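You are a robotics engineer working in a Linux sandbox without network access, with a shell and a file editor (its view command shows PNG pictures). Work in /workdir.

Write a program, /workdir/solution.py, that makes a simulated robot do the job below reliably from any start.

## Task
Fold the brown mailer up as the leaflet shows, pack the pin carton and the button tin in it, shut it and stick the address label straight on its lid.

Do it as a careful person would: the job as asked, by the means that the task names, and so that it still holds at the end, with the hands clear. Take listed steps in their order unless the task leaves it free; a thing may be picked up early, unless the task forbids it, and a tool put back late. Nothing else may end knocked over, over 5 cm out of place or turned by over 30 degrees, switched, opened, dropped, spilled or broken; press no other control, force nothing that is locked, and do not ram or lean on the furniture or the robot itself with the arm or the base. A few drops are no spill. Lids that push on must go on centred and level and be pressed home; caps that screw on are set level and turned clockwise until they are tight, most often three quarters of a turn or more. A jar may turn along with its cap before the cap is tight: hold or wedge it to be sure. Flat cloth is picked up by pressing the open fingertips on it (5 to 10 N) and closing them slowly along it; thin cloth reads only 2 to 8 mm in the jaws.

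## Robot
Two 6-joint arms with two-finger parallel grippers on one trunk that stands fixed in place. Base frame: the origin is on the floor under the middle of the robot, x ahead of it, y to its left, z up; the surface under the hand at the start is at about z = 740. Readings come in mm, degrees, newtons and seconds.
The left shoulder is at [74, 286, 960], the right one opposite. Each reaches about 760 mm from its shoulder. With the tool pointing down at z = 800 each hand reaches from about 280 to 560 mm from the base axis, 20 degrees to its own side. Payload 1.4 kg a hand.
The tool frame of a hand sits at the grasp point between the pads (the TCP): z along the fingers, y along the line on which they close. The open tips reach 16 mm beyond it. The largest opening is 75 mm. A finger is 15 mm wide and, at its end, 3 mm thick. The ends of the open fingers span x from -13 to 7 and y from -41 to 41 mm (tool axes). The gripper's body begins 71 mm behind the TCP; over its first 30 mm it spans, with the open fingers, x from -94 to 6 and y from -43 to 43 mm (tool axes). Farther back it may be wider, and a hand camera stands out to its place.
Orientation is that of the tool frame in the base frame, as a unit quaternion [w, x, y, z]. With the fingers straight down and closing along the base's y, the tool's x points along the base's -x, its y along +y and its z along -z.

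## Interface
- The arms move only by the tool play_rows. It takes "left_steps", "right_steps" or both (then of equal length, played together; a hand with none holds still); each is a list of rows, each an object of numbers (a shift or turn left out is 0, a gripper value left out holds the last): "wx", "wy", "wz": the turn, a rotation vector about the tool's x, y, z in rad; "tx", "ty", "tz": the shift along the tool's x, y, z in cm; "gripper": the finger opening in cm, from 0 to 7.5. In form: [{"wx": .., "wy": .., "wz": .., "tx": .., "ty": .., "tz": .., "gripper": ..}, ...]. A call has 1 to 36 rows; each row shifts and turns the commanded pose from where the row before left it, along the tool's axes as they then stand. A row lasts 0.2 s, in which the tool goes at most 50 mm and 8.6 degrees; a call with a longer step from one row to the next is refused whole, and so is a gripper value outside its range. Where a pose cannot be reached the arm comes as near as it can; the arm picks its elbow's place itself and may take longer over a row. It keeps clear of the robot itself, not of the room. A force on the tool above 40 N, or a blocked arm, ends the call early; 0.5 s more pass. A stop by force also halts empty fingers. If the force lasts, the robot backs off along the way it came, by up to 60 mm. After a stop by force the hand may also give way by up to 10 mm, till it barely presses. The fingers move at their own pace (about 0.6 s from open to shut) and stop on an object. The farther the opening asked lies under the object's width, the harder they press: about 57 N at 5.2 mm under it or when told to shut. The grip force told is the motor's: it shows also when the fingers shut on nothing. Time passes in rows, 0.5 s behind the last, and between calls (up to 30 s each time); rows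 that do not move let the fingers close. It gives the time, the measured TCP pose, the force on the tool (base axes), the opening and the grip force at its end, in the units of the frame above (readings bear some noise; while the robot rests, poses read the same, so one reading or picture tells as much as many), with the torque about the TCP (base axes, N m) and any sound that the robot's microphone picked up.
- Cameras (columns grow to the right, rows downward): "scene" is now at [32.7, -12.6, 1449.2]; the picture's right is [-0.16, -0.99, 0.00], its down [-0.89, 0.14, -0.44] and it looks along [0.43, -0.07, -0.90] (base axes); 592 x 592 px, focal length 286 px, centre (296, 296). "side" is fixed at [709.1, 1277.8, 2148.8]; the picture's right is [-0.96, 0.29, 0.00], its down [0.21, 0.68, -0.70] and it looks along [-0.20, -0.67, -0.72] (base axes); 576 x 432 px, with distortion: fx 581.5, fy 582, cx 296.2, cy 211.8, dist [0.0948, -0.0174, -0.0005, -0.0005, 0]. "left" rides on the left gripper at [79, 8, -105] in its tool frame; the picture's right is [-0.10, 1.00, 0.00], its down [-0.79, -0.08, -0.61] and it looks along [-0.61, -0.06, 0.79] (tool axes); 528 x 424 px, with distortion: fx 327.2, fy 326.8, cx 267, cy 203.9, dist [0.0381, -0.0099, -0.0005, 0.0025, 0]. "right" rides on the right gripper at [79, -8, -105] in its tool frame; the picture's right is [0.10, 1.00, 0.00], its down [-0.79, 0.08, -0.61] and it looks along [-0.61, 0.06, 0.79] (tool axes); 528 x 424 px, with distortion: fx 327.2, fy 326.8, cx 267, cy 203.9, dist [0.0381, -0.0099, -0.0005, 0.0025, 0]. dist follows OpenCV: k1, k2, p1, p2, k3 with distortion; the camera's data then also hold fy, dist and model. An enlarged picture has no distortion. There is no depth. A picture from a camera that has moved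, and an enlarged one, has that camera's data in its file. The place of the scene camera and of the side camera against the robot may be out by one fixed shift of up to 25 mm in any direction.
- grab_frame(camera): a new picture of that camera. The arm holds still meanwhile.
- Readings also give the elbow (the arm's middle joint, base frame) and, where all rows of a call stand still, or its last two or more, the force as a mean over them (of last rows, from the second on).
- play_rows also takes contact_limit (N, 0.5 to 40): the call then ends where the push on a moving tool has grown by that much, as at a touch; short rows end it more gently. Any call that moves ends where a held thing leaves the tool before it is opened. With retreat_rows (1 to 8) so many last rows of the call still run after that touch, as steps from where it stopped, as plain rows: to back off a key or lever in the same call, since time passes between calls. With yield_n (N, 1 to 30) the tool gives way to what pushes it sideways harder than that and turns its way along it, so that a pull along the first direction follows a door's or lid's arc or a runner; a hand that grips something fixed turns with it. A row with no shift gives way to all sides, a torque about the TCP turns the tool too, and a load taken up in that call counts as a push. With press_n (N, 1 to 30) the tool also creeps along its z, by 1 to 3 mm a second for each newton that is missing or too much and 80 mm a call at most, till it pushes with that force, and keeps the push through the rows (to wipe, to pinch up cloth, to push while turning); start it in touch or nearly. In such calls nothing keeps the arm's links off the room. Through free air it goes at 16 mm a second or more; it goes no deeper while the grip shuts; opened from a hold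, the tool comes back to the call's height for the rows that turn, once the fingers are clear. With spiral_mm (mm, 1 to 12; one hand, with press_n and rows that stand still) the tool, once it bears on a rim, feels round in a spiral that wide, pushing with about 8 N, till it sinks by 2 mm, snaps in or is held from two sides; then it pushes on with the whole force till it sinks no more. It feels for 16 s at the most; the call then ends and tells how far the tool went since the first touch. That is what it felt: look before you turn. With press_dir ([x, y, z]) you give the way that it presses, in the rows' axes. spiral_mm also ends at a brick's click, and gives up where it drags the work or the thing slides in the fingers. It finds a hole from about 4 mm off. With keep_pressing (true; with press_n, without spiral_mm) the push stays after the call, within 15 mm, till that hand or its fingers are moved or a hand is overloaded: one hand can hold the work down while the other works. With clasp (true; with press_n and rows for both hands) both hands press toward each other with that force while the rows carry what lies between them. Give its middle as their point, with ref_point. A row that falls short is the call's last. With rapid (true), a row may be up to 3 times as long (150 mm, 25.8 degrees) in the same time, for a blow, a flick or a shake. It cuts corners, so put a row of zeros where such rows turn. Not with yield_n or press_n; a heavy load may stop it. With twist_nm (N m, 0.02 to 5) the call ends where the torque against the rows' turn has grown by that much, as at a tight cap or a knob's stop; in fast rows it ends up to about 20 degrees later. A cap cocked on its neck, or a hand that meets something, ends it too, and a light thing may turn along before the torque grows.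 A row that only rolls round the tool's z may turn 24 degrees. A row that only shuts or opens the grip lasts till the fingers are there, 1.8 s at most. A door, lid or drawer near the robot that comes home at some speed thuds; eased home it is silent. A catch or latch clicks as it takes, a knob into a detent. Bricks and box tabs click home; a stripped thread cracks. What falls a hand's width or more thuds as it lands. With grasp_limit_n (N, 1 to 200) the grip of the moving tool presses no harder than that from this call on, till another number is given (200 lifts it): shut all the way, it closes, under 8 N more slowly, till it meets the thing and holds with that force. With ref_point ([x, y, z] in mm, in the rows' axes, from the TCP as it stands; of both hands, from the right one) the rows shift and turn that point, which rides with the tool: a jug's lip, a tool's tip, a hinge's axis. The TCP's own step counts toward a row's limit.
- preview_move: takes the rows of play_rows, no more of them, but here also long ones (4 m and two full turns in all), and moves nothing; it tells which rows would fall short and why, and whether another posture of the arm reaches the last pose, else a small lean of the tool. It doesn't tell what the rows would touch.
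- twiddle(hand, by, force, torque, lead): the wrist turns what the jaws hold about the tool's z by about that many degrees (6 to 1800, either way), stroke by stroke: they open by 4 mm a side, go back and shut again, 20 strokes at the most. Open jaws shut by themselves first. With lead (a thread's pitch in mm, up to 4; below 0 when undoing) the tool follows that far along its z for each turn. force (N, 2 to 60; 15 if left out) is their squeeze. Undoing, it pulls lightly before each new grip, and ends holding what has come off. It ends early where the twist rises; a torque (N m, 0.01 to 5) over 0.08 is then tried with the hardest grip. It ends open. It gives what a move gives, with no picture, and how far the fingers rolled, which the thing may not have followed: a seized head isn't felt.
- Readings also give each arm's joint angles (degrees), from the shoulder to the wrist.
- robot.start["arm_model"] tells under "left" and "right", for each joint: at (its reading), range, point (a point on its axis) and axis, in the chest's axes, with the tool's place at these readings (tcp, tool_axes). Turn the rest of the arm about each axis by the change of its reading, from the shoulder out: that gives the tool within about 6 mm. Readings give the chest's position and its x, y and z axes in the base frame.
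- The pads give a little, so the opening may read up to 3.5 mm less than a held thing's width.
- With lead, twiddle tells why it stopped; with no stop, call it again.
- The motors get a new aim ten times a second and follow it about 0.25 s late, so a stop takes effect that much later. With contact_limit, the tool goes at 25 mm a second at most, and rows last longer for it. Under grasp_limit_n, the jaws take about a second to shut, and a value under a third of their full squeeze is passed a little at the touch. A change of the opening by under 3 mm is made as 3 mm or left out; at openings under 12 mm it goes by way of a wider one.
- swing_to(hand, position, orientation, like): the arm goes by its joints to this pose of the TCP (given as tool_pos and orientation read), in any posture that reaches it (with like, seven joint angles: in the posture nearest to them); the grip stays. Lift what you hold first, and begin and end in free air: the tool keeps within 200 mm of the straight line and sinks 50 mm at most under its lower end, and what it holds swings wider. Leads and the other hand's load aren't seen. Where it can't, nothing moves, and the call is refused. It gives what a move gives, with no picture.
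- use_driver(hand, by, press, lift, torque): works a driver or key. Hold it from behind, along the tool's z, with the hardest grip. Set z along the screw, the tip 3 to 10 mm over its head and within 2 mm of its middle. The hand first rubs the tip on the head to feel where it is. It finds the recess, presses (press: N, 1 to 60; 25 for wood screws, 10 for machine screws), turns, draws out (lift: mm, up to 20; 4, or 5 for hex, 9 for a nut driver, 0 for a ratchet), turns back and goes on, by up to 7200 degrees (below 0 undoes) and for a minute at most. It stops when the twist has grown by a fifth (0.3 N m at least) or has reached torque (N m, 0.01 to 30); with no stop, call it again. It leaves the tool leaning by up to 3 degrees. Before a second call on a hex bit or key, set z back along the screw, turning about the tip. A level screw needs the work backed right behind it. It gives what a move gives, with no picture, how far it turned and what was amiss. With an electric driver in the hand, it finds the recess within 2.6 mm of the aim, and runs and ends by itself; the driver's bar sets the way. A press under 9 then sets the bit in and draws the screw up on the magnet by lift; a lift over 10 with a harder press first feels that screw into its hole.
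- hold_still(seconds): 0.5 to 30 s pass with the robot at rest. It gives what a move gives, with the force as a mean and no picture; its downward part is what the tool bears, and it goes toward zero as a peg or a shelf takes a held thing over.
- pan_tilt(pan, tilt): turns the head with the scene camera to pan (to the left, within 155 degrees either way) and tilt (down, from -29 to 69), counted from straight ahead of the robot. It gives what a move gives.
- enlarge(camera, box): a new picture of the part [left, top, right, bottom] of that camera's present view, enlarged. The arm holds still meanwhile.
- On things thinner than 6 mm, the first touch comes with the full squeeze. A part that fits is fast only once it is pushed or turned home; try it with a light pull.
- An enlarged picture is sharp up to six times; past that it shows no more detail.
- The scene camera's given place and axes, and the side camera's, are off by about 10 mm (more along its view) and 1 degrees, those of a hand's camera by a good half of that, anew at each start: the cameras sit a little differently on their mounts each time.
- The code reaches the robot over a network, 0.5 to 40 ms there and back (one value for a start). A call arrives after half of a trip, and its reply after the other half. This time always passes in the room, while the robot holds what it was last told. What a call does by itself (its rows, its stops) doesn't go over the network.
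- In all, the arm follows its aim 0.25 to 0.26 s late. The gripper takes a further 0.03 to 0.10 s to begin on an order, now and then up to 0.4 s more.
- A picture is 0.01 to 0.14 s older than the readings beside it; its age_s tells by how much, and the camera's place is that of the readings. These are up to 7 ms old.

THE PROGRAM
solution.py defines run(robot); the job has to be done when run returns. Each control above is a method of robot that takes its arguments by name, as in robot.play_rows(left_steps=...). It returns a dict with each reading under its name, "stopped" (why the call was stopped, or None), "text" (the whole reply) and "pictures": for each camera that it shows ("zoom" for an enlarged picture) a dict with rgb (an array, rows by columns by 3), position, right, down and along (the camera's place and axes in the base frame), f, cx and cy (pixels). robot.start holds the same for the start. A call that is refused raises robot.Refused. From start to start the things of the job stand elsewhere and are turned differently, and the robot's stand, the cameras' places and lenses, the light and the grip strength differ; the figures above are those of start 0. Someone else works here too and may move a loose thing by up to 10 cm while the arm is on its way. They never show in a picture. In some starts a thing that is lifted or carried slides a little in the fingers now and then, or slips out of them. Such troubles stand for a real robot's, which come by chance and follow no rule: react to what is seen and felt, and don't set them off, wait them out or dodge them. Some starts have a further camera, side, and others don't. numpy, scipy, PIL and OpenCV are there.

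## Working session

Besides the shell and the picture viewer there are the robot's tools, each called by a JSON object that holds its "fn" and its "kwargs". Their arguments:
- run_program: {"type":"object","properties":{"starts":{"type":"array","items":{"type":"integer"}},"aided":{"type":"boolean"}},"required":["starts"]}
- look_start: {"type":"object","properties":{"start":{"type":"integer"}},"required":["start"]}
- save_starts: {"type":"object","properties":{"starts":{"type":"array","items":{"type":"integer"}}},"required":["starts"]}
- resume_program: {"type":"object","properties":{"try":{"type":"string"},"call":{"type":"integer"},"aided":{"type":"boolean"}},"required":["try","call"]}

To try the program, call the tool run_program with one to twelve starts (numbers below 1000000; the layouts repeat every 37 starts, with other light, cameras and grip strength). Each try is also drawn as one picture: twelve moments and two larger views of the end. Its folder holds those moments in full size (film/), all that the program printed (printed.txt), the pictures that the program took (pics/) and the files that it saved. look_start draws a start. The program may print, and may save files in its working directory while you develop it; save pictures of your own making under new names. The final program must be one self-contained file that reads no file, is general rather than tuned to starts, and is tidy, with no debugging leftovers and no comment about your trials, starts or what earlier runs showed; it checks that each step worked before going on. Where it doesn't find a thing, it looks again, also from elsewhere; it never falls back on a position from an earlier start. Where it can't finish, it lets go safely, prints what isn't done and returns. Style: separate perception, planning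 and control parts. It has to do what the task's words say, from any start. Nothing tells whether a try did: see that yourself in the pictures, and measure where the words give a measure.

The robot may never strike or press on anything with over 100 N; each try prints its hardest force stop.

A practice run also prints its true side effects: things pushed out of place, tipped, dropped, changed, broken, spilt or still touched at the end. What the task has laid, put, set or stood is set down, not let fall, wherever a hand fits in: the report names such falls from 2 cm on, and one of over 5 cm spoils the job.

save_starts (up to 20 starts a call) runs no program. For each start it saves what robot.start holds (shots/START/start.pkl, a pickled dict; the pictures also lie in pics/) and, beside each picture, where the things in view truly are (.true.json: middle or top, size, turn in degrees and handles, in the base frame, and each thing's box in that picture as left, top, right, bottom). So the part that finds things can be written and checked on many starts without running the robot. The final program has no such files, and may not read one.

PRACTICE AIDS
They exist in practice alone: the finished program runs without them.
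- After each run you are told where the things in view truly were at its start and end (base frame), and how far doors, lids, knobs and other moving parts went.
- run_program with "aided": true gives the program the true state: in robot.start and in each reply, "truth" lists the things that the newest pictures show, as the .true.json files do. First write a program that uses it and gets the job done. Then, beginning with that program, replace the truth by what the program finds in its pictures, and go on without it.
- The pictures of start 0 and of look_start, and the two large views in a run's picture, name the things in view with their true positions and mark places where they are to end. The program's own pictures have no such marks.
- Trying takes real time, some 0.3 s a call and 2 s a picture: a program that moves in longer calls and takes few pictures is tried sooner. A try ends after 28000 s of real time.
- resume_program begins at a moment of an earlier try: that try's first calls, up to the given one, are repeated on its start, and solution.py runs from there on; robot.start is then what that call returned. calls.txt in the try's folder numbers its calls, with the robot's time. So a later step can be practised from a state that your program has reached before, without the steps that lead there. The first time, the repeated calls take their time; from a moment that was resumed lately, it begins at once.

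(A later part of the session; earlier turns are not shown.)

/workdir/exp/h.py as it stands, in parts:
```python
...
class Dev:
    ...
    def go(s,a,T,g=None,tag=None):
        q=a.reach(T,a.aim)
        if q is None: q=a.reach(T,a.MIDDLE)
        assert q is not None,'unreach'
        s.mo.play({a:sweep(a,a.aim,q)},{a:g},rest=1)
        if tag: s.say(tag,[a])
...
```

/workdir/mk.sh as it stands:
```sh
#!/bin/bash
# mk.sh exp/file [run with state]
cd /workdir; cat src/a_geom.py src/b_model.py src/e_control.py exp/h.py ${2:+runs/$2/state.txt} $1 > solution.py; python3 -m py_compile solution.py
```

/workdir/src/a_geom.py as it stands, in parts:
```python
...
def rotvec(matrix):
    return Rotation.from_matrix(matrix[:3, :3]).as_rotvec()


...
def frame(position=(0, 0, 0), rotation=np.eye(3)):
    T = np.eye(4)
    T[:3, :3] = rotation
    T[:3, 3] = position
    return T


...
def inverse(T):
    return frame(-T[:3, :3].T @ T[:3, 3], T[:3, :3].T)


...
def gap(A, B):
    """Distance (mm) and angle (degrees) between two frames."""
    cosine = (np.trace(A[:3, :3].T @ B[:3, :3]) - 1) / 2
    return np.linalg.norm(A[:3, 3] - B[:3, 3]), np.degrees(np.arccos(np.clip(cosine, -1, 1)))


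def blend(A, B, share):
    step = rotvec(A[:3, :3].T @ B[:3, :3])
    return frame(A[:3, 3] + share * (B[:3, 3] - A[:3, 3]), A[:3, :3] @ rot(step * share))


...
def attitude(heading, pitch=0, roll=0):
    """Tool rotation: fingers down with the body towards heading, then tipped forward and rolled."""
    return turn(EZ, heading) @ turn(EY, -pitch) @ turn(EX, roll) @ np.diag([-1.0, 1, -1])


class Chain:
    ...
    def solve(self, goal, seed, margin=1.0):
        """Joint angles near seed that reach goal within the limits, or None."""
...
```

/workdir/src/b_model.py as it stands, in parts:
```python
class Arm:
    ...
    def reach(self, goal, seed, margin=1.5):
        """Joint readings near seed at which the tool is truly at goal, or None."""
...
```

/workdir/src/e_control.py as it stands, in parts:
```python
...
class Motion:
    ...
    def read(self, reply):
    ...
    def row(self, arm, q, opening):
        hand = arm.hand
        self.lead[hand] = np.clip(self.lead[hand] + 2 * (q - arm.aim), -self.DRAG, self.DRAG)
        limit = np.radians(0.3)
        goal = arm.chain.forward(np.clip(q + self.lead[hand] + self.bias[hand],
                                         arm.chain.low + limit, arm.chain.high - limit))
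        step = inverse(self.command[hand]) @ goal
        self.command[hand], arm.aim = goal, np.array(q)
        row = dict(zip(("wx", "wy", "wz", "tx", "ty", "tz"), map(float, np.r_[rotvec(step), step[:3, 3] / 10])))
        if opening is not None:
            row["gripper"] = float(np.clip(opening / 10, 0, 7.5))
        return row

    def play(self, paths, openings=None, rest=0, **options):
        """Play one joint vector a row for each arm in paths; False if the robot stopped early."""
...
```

```bash
cd /workdir; cat > exp/e6.py <<'E'
START=28
def main(d,L,R):
    rng=np.random.default_rng(1); I=np.eye(4); log=[]
    def rows(A,Ts):
        out=[]
        for B in Ts:
            D=inverse(A)@B; out.append(dict(zip(['wx','wy','wz','tx','ty','tz'],map(float,np.r_[rotvec(D),D[:3,3]/10])))); A=B
        return out
    def probe(A,B):
        q=R.chain.solve(A,R.aim)
        if q is None: return
        n=int(gap(A,B)[0]/10); Ts=[];Q=[]
        for i in range(min(n+1,36)):
            T=blend(A,B,i/n); q=R.chain.solve(T,q,3)
            if q is None: break
            Ts.append(T);Q.append(q)
        if len(Ts)<8: return
        t0=time.time()
        r=d.robot.preview_move(right_steps=rows(d.mo.command['right'],Ts)); log.append((L.q.copy(),Q,r['text']))
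        if len(log)%60==1: print(len(Ts),r['text'][:300],time.time()-t0)
    d.go(L,d.T([260,450,980],attitude(0),B=I),75)
    d.go(R,d.T([380,-250,900],attitude(30,10),B=I),0)
    while len(log)<120:
        Ro=attitude(rng.uniform(-30,130),rng.uniform(-20,45),rng.uniform(-60,60)); p=np.array([400,rng.uniform(-350,50),rng.uniform(730,860)])
        probe(frame(p,Ro),frame(p+[-300,0,0],Ro))
    for k in range(12):
        while True:
            T=frame([rng.uniform(320,450),rng.uniform(0,80),rng.uniform(830,860)],attitude(rng.uniform(-120,20),rng.uniform(-10,40),rng.uniform(-25,25)))
            if L.reach(T,L.MIDDLE,5) is not None: break
        d.go(L,T,0); d.mo.play({L:[]},rest=3)
        while len(log)<120+20*(k+1):
            Ro=attitude(rng.uniform(-20,130),rng.uniform(-10,45),rng.uniform(-30,30)); p=T[:3,3]+[rng.uniform(-90,70),30,rng.uniform(-60,100)]
            probe(frame(p+[0,-300,0],Ro),frame(p,Ro))
    pickle.dump((L.chain,R.chain,log),open('log.pkl','wb'))
E
./mk.sh exp/e6.py
```

```text
(no output)
```

{"fn": "run_program", "kwargs": {"starts": [28], "aided": true}}

```text
start 28: the program ran to its end; ended at 28 s after 233 calls; force stops 0; side effects: none; picture: runs/013_start28/film.png
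truly, at the start (base frame, mm): brown mailer middle [403.0, -1.0, 741.0], turned -98.0 degrees; pin carton middle [676.0, 223.0, 748.0], turned -140.0 degrees; brown mailer inside top [406.0, -2.0, 743.0], turned -98.0 degrees; button tin middle [388.0, 336.0, 748.0], turned 18.0 degrees; address label middle [608.0, -337.0, 815.0], turned -78.0 degrees; brown mailer right front ear middle [307.0, -103.0, 741.0], turned to -0.0 degrees (shut 90.0, open 0.0); brown mailer left front ear middle [337.0, 122.0, 741.0], turned to -0.0 degrees (shut 90.0, open 0.0); brown mailer right outer wall middle [386.0, -123.0, 741.0], turned to -0.0 degrees (shut 90.0, open 0.0); brown mailer left wall top middle [423.0, 152.0, 741.0], turned to 0.0 degrees (shut 90.0, open 0.0); brown mailer left inner wall middle [427.0, 184.0, 741.0], turned to 0.0 degrees (shut 90.0, open 0.0); brown mailer left outer wall middle [419.0, 120.0, 741.0], turned to -0.0 degrees (shut 90.0, open 0.0); brown mailer right wall top middle [382.0, -155.0, 741.0], turned to 0.0 degrees (shut 90.0, open 0.0); brown mailer front wall middle [321.0, 10.0, 741.0], turned to -0.0 degrees (shut 90.0, open 0.0); brown mailer right inner wall middle [378.0, -186.0, 741.0], turned to 0.0 degrees (shut 90.0, open 0.0); brown mailer right back ear middle [468.0, -125.0, 741.0], turned to 0.0 degrees (shut 90.0, open 0.0); brown mailer left back ear middle [498.0, 101.0, 741.0], turned to 0.0 degrees (shut 90.0, open 0.0)
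truly, at the end (base frame, mm): brown mailer middle [403.0, -1.0, 741.0], turned -98.0 degrees; pin carton middle [676.0, 223.0, 748.0], turned -140.0 degrees; brown mailer inside top [406.0, -2.0, 743.0], turned -98.0 degrees; button tin middle [388.0, 336.0, 748.0], turned 18.0 degrees; address label middle [608.0, -337.0, 815.0], turned -78.0 degrees; brown mailer back wall middle [485.0, -12.0, 741.0], turned to -0.0 degrees (shut 90.0, open 0.0); brown mailer front wall middle [321.0, 10.0, 741.0], turned to -0.0 degrees (shut 90.0, open 0.0); brown mailer left outer wall middle [419.0, 120.0, 741.0], turned to -0.0 degrees (shut 90.0, open 0.0); brown mailer left back ear middle [498.0, 101.0, 741.0], turned to 0.0 degrees (shut 90.0, open 0.0); brown mailer left front ear middle [337.0, 122.0, 741.0], turned to -0.0 degrees (shut 90.0, open 0.0); brown mailer left wall top middle [423.0, 152.0, 741.0], turned to 0.0 degrees (shut 90.0, open 0.0); brown mailer right outer wall middle [386.0, -123.0, 741.0], turned to -0.0 degrees (shut 90.0, open 0.0); brown mailer right inner wall middle [378.0, -186.0, 741.0], turned to 0.0 degrees (shut 90.0, open 0.0); brown mailer right back ear middle [468.0, -125.0, 741.0], turned to 0.0 degrees (shut 90.0, open 0.0); brown mailer right front ear middle [307.0, -103.0, 741.0], turned to -0.0 degrees (shut 90.0, open 0.0); brown mailer lid middle [566.0, -23.0, 741.0], turned to -0.0 degrees (shut 90.0, open 0.0)
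truly, parts that move: brown mailer right front ear turns from 90 (shut) to 0 (open) degrees: -0 at the start, -0 to -0 on the way, -0 at the end; brown mailer left front ear turns from 90 (shut) to 0 (open) degrees: -0 at the start, -0 to -0 on the way, -0 at the end; brown mailer right outer wall turns from 90 (shut) to 0 (open) degrees: -0 at the start, -0 to -0 on the way, -0 at the end; brown mailer left wall top turns from 90 (shut) to 0 (open) degrees: 0 at the start, 0 to 0 on the way, 0 at the end; brown mailer left inner wall turns from 90 (shut) to 0 (open) degrees: 0 at the start, 0 to 0 on the way, 0 at the end; brown mailer left outer wall turns from 90 (shut) to 0 (open) degrees: -0 at the start, -0 to -0 on the way, -0 at the end; brown mailer right wall top turns from 90 (shut) to 0 (open) degrees: 0 at the start, 0 to 0 on the way, 0 at the end; brown mailer front wall turns from 90 (shut) to 0 (open) degrees: -0 at the start, -0 to -0 on the way, -0 at the end
31 right hand would fall short: row 10, 11, 12, 13, 14, 15, 16, 17, 18, 19, 20, 21, 22, 23, 24, 25, 26, 27, 28, 29, 30, 31 (row 10: the arm would meet the robot's body; short by 5.0 mm and 0.0 degrees; no clear posture reaches the last pose from here) 0.19431567192077637
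15 right hand would fall short: row 11, 12, 13, 14, 15 (row 11: the arm would meet the robot's body; short by 12.0 mm and 0.0 degrees; no clear posture reaches the last pose from here; it does with the tool turned by [-8.0, 29.0, -2.0] degrees about the base axes) 0.08519434928894043
26 right hand would fall short: row 6, 7, 8, 9, 10, 11, 12, 13, 14, 15, 16, 17, 18, 19, 20, 21, 22, 23, 24, 25, 26 (row 6: the arm would meet the other arm; short by 10.0 mm and 0.0 degrees; no clear posture reaches the last pose from here) 0.17775893211364746
31 every row is in reach 0.06907200813293457
Traceback (most recent call last):
  File "solution.py", line 433, in run
    try: main(d,d.L,d.R)
         ~~~~^^^^^^^^^^^
  File "solution.py", line 466, in main
    d.go(L,T,0); d.mo.play({L:[]},rest=3)
    ~~~~^^^^^^^
  File "solution.py", line 407, in go
    s.mo.play({a:sweep(a,a.aim,q)},{a:g},rest=1)
    ~~~~~~~~~^^^^^^^^^^^^^^^^^^^^^^^^^^^^^^^^^^^
  File "solution.py", line 318, in play
    self.read(self.robot.play_rows(**rows, **options))
              ~~~~~~~~~~~~~~~~~~~~^^^^^^^^^^^^^^^^^^^
Refused: row 1 steps farther than a row can; nothing moved

real 44.488154888153076
```

```bash
cd /workdir; python3 - <<'E'
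s=open('src/e_control.py').read()
s=s.replace("""        step = inverse(self.command[hand]) @ goal
""","""        far, angle = gap(self.command[hand], goal)
        goal = blend(self.command[hand], goal, 1 / max(1, far / 49, angle / 8.4))
        step = inverse(self.command[hand]) @ goal
""")
open('src/e_control.py','w').write(s)
E
./mk.sh exp/e6.py
```

```text
(no output)
```

{"fn": "run_program", "kwargs": {"starts": [28], "aided": true}}

```text
start 28: the program ran to its end; ended at 60 s after 386 calls; force stops 0; side effects: none; picture: runs/014_start28/film.png
truly, at the start (base frame, mm): brown mailer middle [403.0, -1.0, 741.0], turned -98.0 degrees; pin carton middle [676.0, 223.0, 748.0], turned -140.0 degrees; brown mailer inside top [406.0, -2.0, 743.0], turned -98.0 degrees; button tin middle [388.0, 336.0, 748.0], turned 18.0 degrees; address label middle [608.0, -337.0, 815.0], turned -78.0 degrees; brown mailer right front ear middle [307.0, -103.0, 741.0], turned to -0.0 degrees (shut 90.0, open 0.0); brown mailer left front ear middle [337.0, 122.0, 741.0], turned to -0.0 degrees (shut 90.0, open 0.0); brown mailer right outer wall middle [386.0, -123.0, 741.0], turned to -0.0 degrees (shut 90.0, open 0.0); brown mailer left wall top middle [423.0, 152.0, 741.0], turned to 0.0 degrees (shut 90.0, open 0.0); brown mailer left inner wall middle [427.0, 184.0, 741.0], turned to 0.0 degrees (shut 90.0, open 0.0); brown mailer left outer wall middle [419.0, 120.0, 741.0], turned to -0.0 degrees (shut 90.0, open 0.0); brown mailer right wall top middle [382.0, -155.0, 741.0], turned to 0.0 degrees (shut 90.0, open 0.0); brown mailer front wall middle [321.0, 10.0, 741.0], turned to -0.0 degrees (shut 90.0, open 0.0); brown mailer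 right inner wall middle [378.0, -186.0, 741.0], turned to 0.0 degrees (shut 90.0, open 0.0); brown mailer right back ear middle [468.0, -125.0, 741.0], turned to 0.0 degrees (shut 90.0, open 0.0); brown mailer left back ear middle [498.0, 101.0, 741.0], turned to 0.0 degrees (shut 90.0, open 0.0)
truly, at the end (base frame, mm): brown mailer middle [403.0, -1.0, 741.0], turned -98.0 degrees; pin carton middle [676.0, 223.0, 748.0], turned -140.0 degrees; brown mailer inside top [406.0, -2.0, 743.0], turned -98.0 degrees; button tin middle [388.0, 336.0, 748.0], turned 18.0 degrees; address label middle [608.0, -337.0, 815.0], turned -78.0 degrees; brown mailer front wall middle [321.0, 10.0, 741.0], turned to -0.0 degrees (shut 90.0, open 0.0); brown mailer left front ear middle [337.0, 122.0, 741.0], turned to -0.0 degrees (shut 90.0, open 0.0); brown mailer left outer wall middle [419.0, 120.0, 741.0], turned to -0.0 degrees (shut 90.0, open 0.0); brown mailer left wall top middle [423.0, 152.0, 741.0], turned to 0.0 degrees (shut 90.0, open 0.0); brown mailer back wall middle [485.0, -12.0, 741.0], turned to -0.0 degrees (shut 90.0, open 0.0); brown mailer left inner wall middle [427.0, 184.0, 741.0], turned to 0.0 degrees (shut 90.0, open 0.0); brown mailer left back ear middle [498.0, 101.0, 741.0], turned to 0.0 degrees (shut 90.0, open 0.0); brown mailer right inner wall middle [378.0, -186.0, 741.0], turned to 0.0 degrees (shut 90.0, open 0.0); brown mailer right front ear middle [307.0, -103.0, 741.0], turned to -0.0 degrees (shut 90.0, open 0.0); brown mailer right wall top middle [382.0, -155.0, 741.0], turned to 0.0 degrees (shut 90.0, open 0.0); brown mailer right outer wall middle [386.0, -123.0, 741.0], turned to -0.0 degrees (shut 90.0, open 0.0)
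truly, parts that move: brown mailer right front ear turns from 90 (shut) to 0 (open) degrees: -0 at the start, -0 to -0 on the way, -0 at the end; brown mailer left front ear turns from 90 (shut) to 0 (open) degrees: -0 at the start, -0 to -0 on the way, -0 at the end; brown mailer right outer wall turns from 90 (shut) to 0 (open) degrees: -0 at the start, -0 to -0 on the way, -0 at the end; brown mailer left wall top turns from 90 (shut) to 0 (open) degrees: 0 at the start, 0 to 0 on the way, 0 at the end; brown mailer left inner wall turns from 90 (shut) to 0 (open) degrees: 0 at the start, 0 to 0 on the way, 0 at the end; brown mailer left outer wall turns from 90 (shut) to 0 (open) degrees: -0 at the start, -0 to -0 on the way, -0 at the end; brown mailer right wall top turns from 90 (shut) to 0 (open) degrees: 0 at the start, 0 to 0 on the way, 0 at the end; brown mailer front wall turns from 90 (shut) to 0 (open) degrees: -0 at the start, -0 to -0 on the way, -0 at the end
31 right hand would fall short: row 10, 11, 12, 13, 14, 15, 16, 17, 18, 19, 20, 21, 22, 23, 24, 25, 26, 27, 28, 29, 30, 31 (row 10: the arm would meet the robot's body; short by 5.0 mm and 0.0 degrees; no clear posture reaches the last pose from here) 0.20780420303344727
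15 right hand would fall short: row 11, 12, 13, 14, 15 (row 11: the arm would meet the robot's body; short by 12.0 mm and 0.0 degrees; no clear posture reaches the last pose from here; it does with the tool turned by [-8.0, 29.0, -2.0] degrees about the base axes) 0.08842110633850098
26 right hand would fall short: row 6, 7, 8, 9, 10, 11, 12, 13, 14, 15, 16, 17, 18, 19, 20, 21, 22, 23, 24, 25, 26 (row 6: the arm would meet the other arm; short by 10.0 mm and 0.0 degrees; no clear posture reaches the last pose from here) 0.1786510944366455
31 every row is in reach 0.07257390022277832
17 right hand would fall short: row 5, 6, 7, 8, 9, 10, 11, 12, 13, 14, 15, 16, 17 (row 5: the arm would meet the other arm; short by 5.0 mm and 0.0 degrees; no clear posture reaches the last pose from here) 0.13104677200317383
31 right hand would fall short: row 15, 16, 17, 18, 19, 20, 21, 22, 23, 24, 25, 26, 27, 28, 29, 30, 31 (row 15: the arm would meet the other arm; short by 7.0 mm and 0.0 degrees; no clear posture reaches the last pose from here; it does with the tool turned by [9.0, -28.0, -6.0] degrees about the base  0.16521668434143066
Traceback (most recent call last):
  File "solution.py", line 435, in run
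    try: main(d,d.L,d.R)
         ~~~~^^^^^^^^^^^
  File "solution.py", line 472, in main
    pickle.dump((L.chain,R.chain,log),open('log.pkl','wb'))
    ~~~~~~~~~~~^^^^^^^^^^^^^^^^^^^^^^^^^^^^^^^^^^^^^^^^^^^^
_pickle.PicklingError: Can't pickle <class '<run_path>.Chain'>: import of module '<run_path>' failed

real 83.67502689361572
```

```bash
cd /workdir; ls; ls src exp dev runs; wc -l src/* exp/* dev/*; cat mk.sh
```

```text
__pycache__
dev
exp
mk.sh
pics
runs
shots
solution.py
src
start0
dev:
flat.py
mont.py

exp:
e2.py
e3.py
e4.py
e5.py
e6.py
h.py

runs:
003_start1
004_start1
005_start1
005_start28
005_start9
006_start28
007_start28
008_start28
009_start28
010_start28
011_start28
012_start28
013_start28
014_start28

src:
a_geom.py
b_model.py
e_control.py
  134 src/a_geom.py
  124 src/b_model.py
  111 src/e_control.py
   38 exp/e2.py
   14 exp/e3.py
   32 exp/e4.py
   24 exp/e5.py
   34 exp/e6.py
   69 exp/h.py
   47 dev/flat.py
   15 dev/mont.py
  642 total
#!/bin/bash
# mk.sh exp/file [run with state]
cd /workdir; cat src/a_geom.py src/b_model.py src/e_control.py exp/h.py ${2:+runs/$2/state.txt} $1 > solution.py; python3 -m py_compile solution.py
```

```bash
cd /workdir; cat src/a_geom.py src/b_model.py
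```

```text
import cv2
import numpy as np
from scipy.ndimage import map_coordinates
from scipy.optimize import least_squares
from scipy.spatial.transform import Rotation

HANDS = ("left", "right")
EX, EY, EZ = np.eye(3)


# --------------------------------------------------------------------------- geometry

def rot(vector):
    """Rotation matrix of a rotation vector (rad)."""
    return cv2.Rodrigues(np.asarray(vector, float))[0]


def rotvec(matrix):
    return Rotation.from_matrix(matrix[:3, :3]).as_rotvec()


def turn(axis, degrees):
    return rot(np.asarray(axis, float) * np.radians(degrees))


def frame(position=(0, 0, 0), rotation=np.eye(3)):
    T = np.eye(4)
    T[:3, :3] = rotation
    T[:3, 3] = position
    return T


def small_frame(six):
    """Frame of a rotation vector followed by a shift."""
    return frame(six[3:], rot(six[:3]))


def inverse(T):
    return frame(-T[:3, :3].T @ T[:3, 3], T[:3, :3].T)


def apply(T, points):
    return np.asarray(points, float) @ T[:3, :3].T + T[:3, 3]


def about(point, axis, radians):
    """Frame that turns about a line."""
    R = rot(np.asarray(axis, float) * radians)
    return frame(point - R @ point, R)


def unit(v):
    v = np.asarray(v, float)
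    return v / np.maximum(np.linalg.norm(v, axis=-1, keepdims=True), 1e-12)


def orthonormal(M):
    u, _, vt = np.linalg.svd(M)
    return u @ vt


def gap(A, B):
    """Distance (mm) and angle (degrees) between two frames."""
    cosine = (np.trace(A[:3, :3].T @ B[:3, :3]) - 1) / 2
    return np.linalg.norm(A[:3, 3] - B[:3, 3]), np.degrees(np.arccos(np.clip(cosine, -1, 1)))


def blend(A, B, share):
    step = rotvec(A[:3, :3].T @ B[:3, :3])
    return frame(A[:3, 3] + share * (B[:3, 3] - A[:3, 3]), A[:3, :3] @ rot(step * share))


def wrap(degrees):
    return (degrees + 180) % 360 - 180


def attitude(heading, pitch=0, roll=0):
    """Tool rotation: fingers down with the body towards heading, then tipped forward and rolled."""
    return turn(EZ, heading) @ turn(EY, -pitch) @ turn(EX, roll) @ np.diag([-1.0, 1, -1])


class Chain:
    """The six joints of one arm as its readings describe them."""

    USED = [0, 1, 3, 4, 5, 6]

    def __init__(self, start, hand):
        model = start["arm_model"][hand]
        chest = np.array([0, 0, round(start["chest position"][2])], float)
        self.zero = np.radians(model["at"])[self.USED]
        self.low, self.high = np.radians(model["range"])[self.USED].T
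        self.points = np.array(model["point"])[self.USED] + chest
        self.axes = unit(np.array(model["axis"])[self.USED])
        self.tool = frame(model["tcp"] + chest, orthonormal(np.array(model["tool_axes"]).T))

    def links(self, q):
        """Tool frame, and a point on and the direction of each joint's axis."""
        T = np.eye(4)
        points, axes = np.empty((6, 3)), np.empty((6, 3))
        for j in range(6):
            points[j] = T[:3, :3] @ self.points[j] + T[:3, 3]
            axes[j] = T[:3, :3] @ self.axes[j]
            T = T @ about(self.points[j], self.axes[j], q[j] - self.zero[j])
        return T @ self.tool, points, axes

    def forward(self, q):
        return self.links(q)[0]

    def jacobian(self, q):
        T, points, axes = self.links(q)
        return T, np.vstack([np.cross(axes, T[:3, 3] - points).T, axes.T])

    def solve(self, goal, seed, margin=1.0):
        """Joint angles near seed that reach goal within the limits, or None."""
        q = np.array(seed, float)
        low, high = self.low + np.radians(margin), self.high - np.radians(margin)
        weight = np.array([1, 1, 1, 200, 200, 200.0])
        for _ in range(40):
            T, J = self.jacobian(q)
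            error = weight * np.r_[goal[:3, 3] - T[:3, 3], cv2.Rodrigues(goal[:3, :3] @ T[:3, :3].T)[0].ravel()]
            if np.abs(error).max() < 0.02:
                return q
            J = J * weight[:, None]
            step = np.linalg.solve(J.T @ J + 20 * np.eye(6), J.T @ error)
            moved = np.clip(q + step / max(1, np.abs(step).max() / 0.5), low, high)
            if np.abs(moved - q).max() < 1e-5:
                break
            q = moved
        return None


def tool_frame(reply, hand):
    w, x, y, z = reply[hand + "_orientation"]
    return frame(reply[hand + "_tool_pos"], Rotation.from_quat([x, y, z, w]).as_matrix())


class Arm:
    """One arm: where its tool truly is for given joint readings, as far as that has been measured."""

    PLAY = np.radians([0.09, 0.07, 0.02, 0.03, 0.08, 0.08])
    FLEX = np.radians([0, 0.081, -0.022, 0.313, 0.176, 0])
    WRIST_PLAY = np.radians([0, 0, 0, 0.15, 0, 0])
    GAIN = np.radians([0.12, -0.28, 0.07, 0.1, -0.21, 0.03])
    MIDDLE = np.radians([40, 35, 75, 60, 90, 0])
    LEAN = about(np.array([0, 0, 1000.0]), EY, np.radians(-0.8))

    def __init__(self, start, hand):
        self.hand = hand
        self.side = 1 if hand == "left" else -1
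        self.chain = Chain(start, hand)
        self.offsets, self.mount_error, self.shift = np.zeros(6), np.zeros(6), np.zeros(3)
        self.q = self.chain.zero.copy()
        self.aim = self.q.copy()
        self.way = np.zeros(6)
        self.opening = start[hand + "_gripper_width"]

    def strained(self, q, way=0):
        """Joint angles behind the gears: the readings with their play and the sag under the arm's weight."""
        T, points, axes = self.chain.links(q)
        centres = np.vstack([(points[1:4] + points[2:5]) / 2, points[5], apply(T, [-40, 0, -90])])
        weights = np.triu(np.ones((6, 5)), -1) * np.array([1.47, 0.98, 0.47, 0.4, 0.7]) * 9.81e-3
        levers = weights @ centres - weights.sum(1)[:, None] * points
        load = levers[:, 0] * axes[:, 1] - levers[:, 1] * axes[:, 0]
        return (q - self.PLAY * way + self.FLEX * load + self.WRIST_PLAY * np.tanh(load / 0.05)
                + self.GAIN * (q - self.MIDDLE))

    def pose_at(self, q, way=0):
        return frame(self.shift) @ self.LEAN @ self.chain.forward(self.strained(q, way) + self.offsets)

    @property
    def pose(self):
        return self.pose_at(self.q, self.way)

    @property
    def aimed(self):
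        return self.pose_at(self.aim)

    def reach(self, goal, seed, margin=1.5):
        """Joint readings near seed at which the tool is truly at goal, or None."""
        local = inverse(frame(self.shift) @ self.LEAN) @ goal
        strain = self.strained(seed) - seed + self.offsets
        q = self.chain.solve(local, seed + strain, -6)
        if q is None:
            return None
        q = q - self.offsets
        q = 2 * q - self.strained(q)
        slack = np.minimum(q - self.chain.low, self.chain.high - q)
        return q if slack.min() > np.radians(margin) else None


# --------------------------------------------------------------------------- the things of the job

TABLE = 740.0
CARD = 2.8


def mirrored(half):
    return half + [(-x, y) for x, y in reversed(half)]


def blank_panels():
    """The flat blank, x to its right and y to its back: name -> (parent, point on the crease, outward, outline)."""
    panels = {
        "base": (None, (0, 0), (0, 1), mirrored([(93.3, -54), (93.3, 54)])),
        "front": ("base", (0, -54), (0, -1),
                  mirrored([(3, -101), (8, -104), (11, -111.6), (89.9, -111.6), (89.9, -54)])),
        "back": ("base", (0, 54), (0, 1), mirrored([(89.9, 54), (89.9, 112)])),
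        "lid": ("back", (0, 112), (0, 1), mirrored([(82.3, 112), (82.3, 216.6)])),
        "tuck": ("lid", (0, 216.6), (0, 1),
                 mirrored([(77.5, 216.6), (77.5, 247), (75.7, 256), (70.5, 263.5), (63, 267.5), (55, 268.7)])),
    }
    ear = [(89.9, 57.6), (137, 57.6), (140.3, 61), (140.3, 95), (115, 108.7), (89.9, 110.2)]
    for letter, s in (("R", 1), ("L", -1)):
        sided = {
            "outer": ("base", (93.3, 0), [(93.3, -55.6), (151.2, -55.6), (151.2, 55.6), (93.3, 55.6)]),
            "top": ("outer" + letter, (151.2, 0), [(151.2, -51.5), (158.1, -51.3), (158.1, 51.3), (151.2, 51.5)]),
            "inner": ("top" + letter, (158.1, 0), [(158.1, -51.3), (215.2, -49), (215.2, 49), (158.1, 51.3)]),
            "back_ear": ("back", (89.9, 83), ear),
            "front_ear": ("front", (89.9, -83), [(x, -y) for x, y in reversed(ear)]),
            "wing": ("lid", (82.3, 164), [(82.3, 115.5), (92, 117.1), (100, 121.1), (108, 127.3), (118, 138.6),
                                          (131.4, 158), (131.4, 193.3), (82.3, 210.6)]),
        }
        for name, (parent, (x, y), outline) in sided.items():
            panels[name + letter] = (parent, (s * x, y), (s, 0), [(s * a, b) for a, b in outline][::s])
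    return {name: (parent, np.r_[point, 0.0], np.r_[outward, 0.0], np.c_[outline, np.zeros(len(outline))])
            for name, (parent, point, outward, outline) in panels.items()}


PANELS = blank_panels()


class Mailer:
    """Where the mailer's base lies and how far each crease is folded (degrees)."""

    def __init__(self, x, y, yaw, **folds):
        self.values = {"x": x, "y": y, "yaw": yaw, **{name: 0.0 for name in PANELS}, **folds}

    def __getitem__(self, name):
        return self.values[name]

    def but(self, **changes):
        return Mailer(**{**self.values, **changes})

    @property
    def base(self):
        return frame([self["x"], self["y"], TABLE + CARD / 2], turn(EZ, self["yaw"]))

    def placed(self, name):
        """Frame that takes a panel's points from the flat blank to where they are now."""
        parent, point, outward, _ = PANELS[name]
        if parent is None:
            return self.base
        return self.placed(parent) @ about(point, [outward[1], -outward[0], 0], np.radians(self[name]))

    def crease(self, name):
        """Frame on a panel's crease: x along it, y out over the panel, z off the panel's inner face."""
        _, point, outward, _ = PANELS[name]
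        return self.placed(name) @ frame(point, np.c_[[outward[1], -outward[0], 0], outward, EZ])
```

```bash
cd /workdir; cat src/e_control.py exp/h.py exp/e6.py
```

```text
# --------------------------------------------------------------------------- control

class Trouble(Exception):
    """A step could not be done."""


class Motion:
    """Plays joint paths as rows, allowing for the joints' friction, and keeps the arms' state up to date."""

    DRAG = np.radians([0.04, 0.18, 0.1, 0.42, 0.5, 0.55])

    def __init__(self, robot):
        self.robot = robot
        self.arms = {hand: Arm(robot.start, hand) for hand in HANDS}
        self.command = {hand: tool_frame(robot.start, hand) for hand in HANDS}
        self.bias = {hand: np.zeros(6) for hand in HANDS}
        self.lead = {hand: np.zeros(6) for hand in HANDS}
        self.reply = robot.start

    def read(self, reply):
        self.reply = reply
        for hand, arm in self.arms.items():
            rough = np.radians(reply[hand + "_joint angles"])[Chain.USED]
            q = arm.chain.solve(tool_frame(reply, hand), rough, -5)
            q = rough if q is None or np.abs(q - rough).max() > 0.01 else (q + rough) / 2
            arm.way = np.clip(arm.way + (q - arm.q) / np.radians(0.2), -1, 1)
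            arm.q, arm.opening = q, reply[hand + "_gripper_width"]

    def rebase(self, arm):
        """After a stop the robot's command lies where the tool is."""
        self.command[arm.hand] = tool_frame(self.reply, arm.hand)
        self.bias[arm.hand], self.lead[arm.hand] = np.zeros(6), np.zeros(6)
        arm.aim = arm.q.copy()

    def row(self, arm, q, opening):
        hand = arm.hand
        self.lead[hand] = np.clip(self.lead[hand] + 2 * (q - arm.aim), -self.DRAG, self.DRAG)
        limit = np.radians(0.3)
        goal = arm.chain.forward(np.clip(q + self.lead[hand] + self.bias[hand],
                                         arm.chain.low + limit, arm.chain.high - limit))
        far, angle = gap(self.command[hand], goal)
        goal = blend(self.command[hand], goal, 1 / max(1, far / 49, angle / 8.4))
        step = inverse(self.command[hand]) @ goal
        self.command[hand], arm.aim = goal, np.array(q)
        row = dict(zip(("wx", "wy", "wz", "tx", "ty", "tz"), map(float, np.r_[rotvec(step), step[:3, 3] / 10])))
        if opening is not None:
            row["gripper"] = float(np.clip(opening / 10, 0, 7.5))
        return row

    def play(self, paths, openings=None, rest=0, **options):
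        """Play one joint vector a row for each arm in paths; False if the robot stopped early."""
        openings = openings or {}
        count = max(len(path) for path in paths.values()) + rest
        paths = {arm: list(path) + [path[-1] if len(path) else arm.aim] * (count - len(path))
                 for arm, path in paths.items()}
        size = int(np.ceil(count / np.ceil(count / 36)))
        for first in range(0, count, size):
            rows = {arm.hand + "_steps": [self.row(arm, q, openings.get(arm)) for q in path[first:first + size]]
                    for arm, path in paths.items()}
            self.read(self.robot.play_rows(**rows, **options))
            if self.reply["stopped"] or "short" in self.reply["text"]:
                for arm in paths:
                    self.rebase(arm)
                return False
        return True

    def settle(self, *arms, within=0.8, tries=3):
        """Trim the commands of arms that stand in free air until their tools are where they were sent."""
        for _ in range(tries):
            off = [arm for arm in arms if gap(arm.pose, arm.aimed)[0] > within]
            if not off:
                return
            for arm in off:
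                J = arm.chain.jacobian(arm.q)[1][:3, :3]
                miss = arm.aimed[:3, 3] - arm.pose[:3, 3]
                trim = np.linalg.solve(J.T @ J + 400 * np.eye(3), J.T @ miss)
                self.bias[arm.hand][:3] = np.clip(self.bias[arm.hand][:3] + trim, -0.04, 0.04)
                lead = self.lead[arm.hand]
                lead[:3] = np.clip(lead[:3] + trim, -self.DRAG[:3], self.DRAG[:3])
            self.play({arm: [] for arm in off}, rest=2)


def sweep(arm, start, end, mm=40, degrees=7):
    """Rows of a straight move in joint space."""
    count = 1
    while True:
        path = [start + (end - start) * i / count for i in range(count + 1)]
        frames = [arm.chain.forward(q) for q in path]
        worst = max(max(gap(a, b)[0] / mm, gap(a, b)[1] / degrees) for a, b in zip(frames, frames[1:]))
        if worst <= 1:
            return path[1:]
        count = max(count + 1, int(count * worst))


def line(arm, goals, mm=15, degrees=6, start=None):
    """Rows that take the tool straight from goal to goal, or None if the arm cannot follow."""
    q = arm.aim if start is None else start
    here, path = arm.pose_at(q), []
    for goal in goals:
        far, angle = gap(here, goal)
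        count = int(max(1, np.ceil(far / mm), np.ceil(angle / degrees)))
        for i in range(1, count + 1):
            following = arm.reach(blend(here, goal, i / count), q)
            if following is None or np.abs(following - q).max() > 0.5:
                return None
            q = following
            path.append(q)
        here = goal
    return path

import pickle,time,re
np.set_printoptions(suppress=True,linewidth=200)
CAL={1:([0.07,-0.01,0.36,3.23,0.05,-3.15,-0.43,0.37,0.23,6.5,1.9,3.8,26.9,-3.3,-2.],[0.01,-0.08,0.41,-1.35,-0.31,3.97,0.36,-0.06,0.21,-3.8,6.7,-0.1,9.3,-6.3,-0.1]),
9:([-0.15,0.01,-0.08,-1.3,-0.35,-0.18,0.01,0.24,0.24,-1.8,-2.9,-1.9,8.,-1.4,-0.5],[-0.79,-0.17,0.67,-0.85,-2.54,0.03,-0.2,-0.32,-0.17,-3.2,0.5,8.5,13.6,-4.9,-0.6]),
28:([0.46,0.14,-0.11,-2.08,-0.43,1.72,0.28,-0.09,-0.14,0.1,-2.5,1.3,7.5,4.9,0.8],[-0.04,-0.21,0.01,1.6,0.8,-2.35,-0.62,0.2,-0.08,5.2,-1.,-1.2,19.,2.5,-3.8])}
NM={'front wall':'front','back wall':'back','lid':'lid','tuck flap':'tuck'}
for a,b in (('left','L'),('right','R')):
    NM.update({a+' outer wall':'outer'+b,a+' wall top':'top'+b,a+' inner wall':'inner'+b,a+' back ear':'back_ear'+b,a+' front ear':'front_ear'+b,a+' lid wing':'wing'+b})
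TIP=np.array([6.5,0,16.])
class Dev:
    def __init__(s,robot,start,state=None):
        s.robot=robot; s.mo=Motion(robot); s.L,s.R=s.mo.arms.values(); s.ims=[]; s.tip=TIP; s.ang={}
        for a,c in zip((s.L,s.R),CAL[start]):
            a.offsets=np.radians(c[:6]); a.mount_error=np.r_[np.radians(c[6:9]),c[9:12]]; a.shift=np.array(c[12:]); a.LEAN=small_frame(np.radians([-.12,-.8,-.12,0,0,0]))
        if state:
            for a,v in zip((s.L,s.R),state):
                v=np.array(v);a.aim=v[:6];s.mo.bias[a.hand]=v[6:12];s.mo.lead[a.hand]=v[12:18];s.mo.command[a.hand]=small_frame(v[18:])
        s.truth(robot.start)
    def truth(s,r=None):
        r=r or s.mo.reply; s.seen={}
        for t in r['truth']:
            if t['name']=='brown mailer': s.b=t
            elif t['name'][13:] in NM: s.seen[NM[t['name'][13:]]]=t['now']
        s.ang.update(s.seen); s.m=Mailer(*s.b['centre'][:2],s.b['yaw'],**s.ang); return s.m
    def say(s,tag,arms=()):
        s.truth(); r=s.mo.reply
        o=f"{tag} t={r['time_s']:.0f} B={[int(v) for v in s.b['centre']]},{s.b['yaw']:.0f},{s.b['tilt']} "+' '.join(f'{k}={v:.0f}' for k,v in sorted(s.seen.items()) if abs(v)>.5)
        for a in arms: o+=f" |{a.hand[0]} tip={apply(inverse(s.m.base)@a.pose,s.tip).round(1)} e={(s.m.base[:3,:3].T@(apply(a.pose,s.tip)-apply(a.aimed,s.tip))).round(1)} F={(s.m.base[:3,:3].T@r[a.hand+'_ft_force']).round(0)} w={a.opening}"
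        ex=[l for l in r['text'].split('\n') if not re.match(r'(left_|right_|time_s|chest|head|left joints|right joints|truth|stops so far)',l)]
        print(o,str(ex)[-130:] if ex else '')
    def T(s,p,R,tip=TIP,B=None):
        s.tip=tip
        B=s.m.base if B is None else B
        return B@frame(np.array(p)-R@tip,R)
    def go(s,a,T,g=None,tag=None):
        q=a.reach(T,a.aim)
        if q is None: q=a.reach(T,a.MIDDLE)
        assert q is not None,'unreach'
        s.mo.play({a:sweep(a,a.aim,q)},{a:g},rest=1)
        if tag: s.say(tag,[a])
    def ln(s,a,Ts,mm=10,g=None,tag=None,rest=1,deg=6,**o):
        p=line(a,Ts,mm,deg); assert p is not None,'unreach line'
        s.mo.play({a:p},{a:g},rest=rest,**o)
        if tag: s.say(tag,[a])
    def pic(s,tag,cams=('scene','side'),c=None,rad=230):
        c=apply(s.m.base,[0,30,40]) if c is None else c
        for cam in cams:
            if cam in HANDS: im=s.robot.grab_frame(camera=cam)['pictures'][cam]['rgb']
            else:
                p=s.cams[cam] if hasattr(s,'cams') else None
                if p is None:
                    s.cams={k:s.robot.start['pictures'].get(k) or s.robot.grab_frame(camera=k)['pictures'][k] for k in ('scene','side')}; p=s.cams[cam]
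                d=c-p['position'];z=d@p['along'];u=d@p['right']/z*p['f']+p['cx'];v=d@p['down']/z*p['f']+p['cy'];w=rad/z*p['f']
                im=s.robot.enlarge(camera=cam,box=[int(u-w),int(v-w*.75),int(u+w),int(v+w*.75)])['pictures']['zoom']['rgb']
            im=cv2.cvtColor(im,cv2.COLOR_RGB2BGR);h=im.shape[0];k=int(im.shape[1]*.75);im=cv2.resize(im[(h-k)//2:(h+k)//2],(480,360),interpolation=cv2.INTER_AREA)
            cv2.putText(im,tag,(3,14),0,.5,(0,255,255),1);s.ims.append(im)
    def done(s):
        if s.ims:
            n=3 if len(s.ims)<=9 else 4
            ims=s.ims+[0*s.ims[0]]*(-len(s.ims)%n);cv2.imwrite('m.png',np.vstack([np.hstack(ims[i:i+n]) for i in range(0,len(ims),n)]))
        open('state.txt','w').write('STATE='+repr([np.r_[a.aim,s.mo.bias[a.hand],s.mo.lead[a.hand],rotvec(s.mo.command[a.hand]),s.mo.command[a.hand][:3,3]].tolist() for a in (s.L,s.R)])+'\n')
STATE=None
def run(robot):
    d=Dev(robot,START,STATE); t0=time.time()
    try: main(d,d.L,d.R)
    except Exception:
        import traceback; print(traceback.format_exc()[-900:])
    d.done(); print('real',time.time()-t0)
START=28
def main(d,L,R):
    rng=np.random.default_rng(1); I=np.eye(4); log=[]
    def rows(A,Ts):
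        out=[]
        for B in Ts:
            D=inverse(A)@B; out.append(dict(zip(['wx','wy','wz','tx','ty','tz'],map(float,np.r_[rotvec(D),D[:3,3]/10])))); A=B
        return out
    def probe(A,B):
        q=R.chain.solve(A,R.aim)
        if q is None: return
        n=int(gap(A,B)[0]/10); Ts=[];Q=[]
        for i in range(min(n+1,36)):
            T=blend(A,B,i/n); q=R.chain.solve(T,q,3)
            if q is None: break
            Ts.append(T);Q.append(q)
        if len(Ts)<8: return
        t0=time.time()
        r=d.robot.preview_move(right_steps=rows(d.mo.command['right'],Ts)); log.append((L.q.copy(),Q,r['text']))
        if len(log)%60==1: print(len(Ts),r['text'][:300],time.time()-t0)
    d.go(L,d.T([260,450,980],attitude(0),B=I),75)
    d.go(R,d.T([380,-250,900],attitude(30,10),B=I),0)
    while len(log)<120:
        Ro=attitude(rng.uniform(-30,130),rng.uniform(-20,45),rng.uniform(-60,60)); p=np.array([400,rng.uniform(-350,50),rng.uniform(730,860)])
        probe(frame(p,Ro),frame(p+[-300,0,0],Ro))
    for k in range(12):
        while True:
            T=frame([rng.uniform(320,450),rng.uniform(0,80),rng.uniform(830,860)],attitude(rng.uniform(-120,20),rng.uniform(-10,40),rng.uniform(-25,25)))
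            if L.reach(T,L.MIDDLE,5) is not None: break
        d.go(L,T,0); d.mo.play({L:[]},rest=3)
        while len(log)<120+20*(k+1):
            Ro=attitude(rng.uniform(-20,130),rng.uniform(-10,45),rng.uniform(-30,30)); p=T[:3,3]+[rng.uniform(-90,70),30,rng.uniform(-60,100)]
            probe(frame(p+[0,-300,0],Ro),frame(p,Ro))
    pickle.dump((L.chain,R.chain,log),open('log.pkl','wb'))
```

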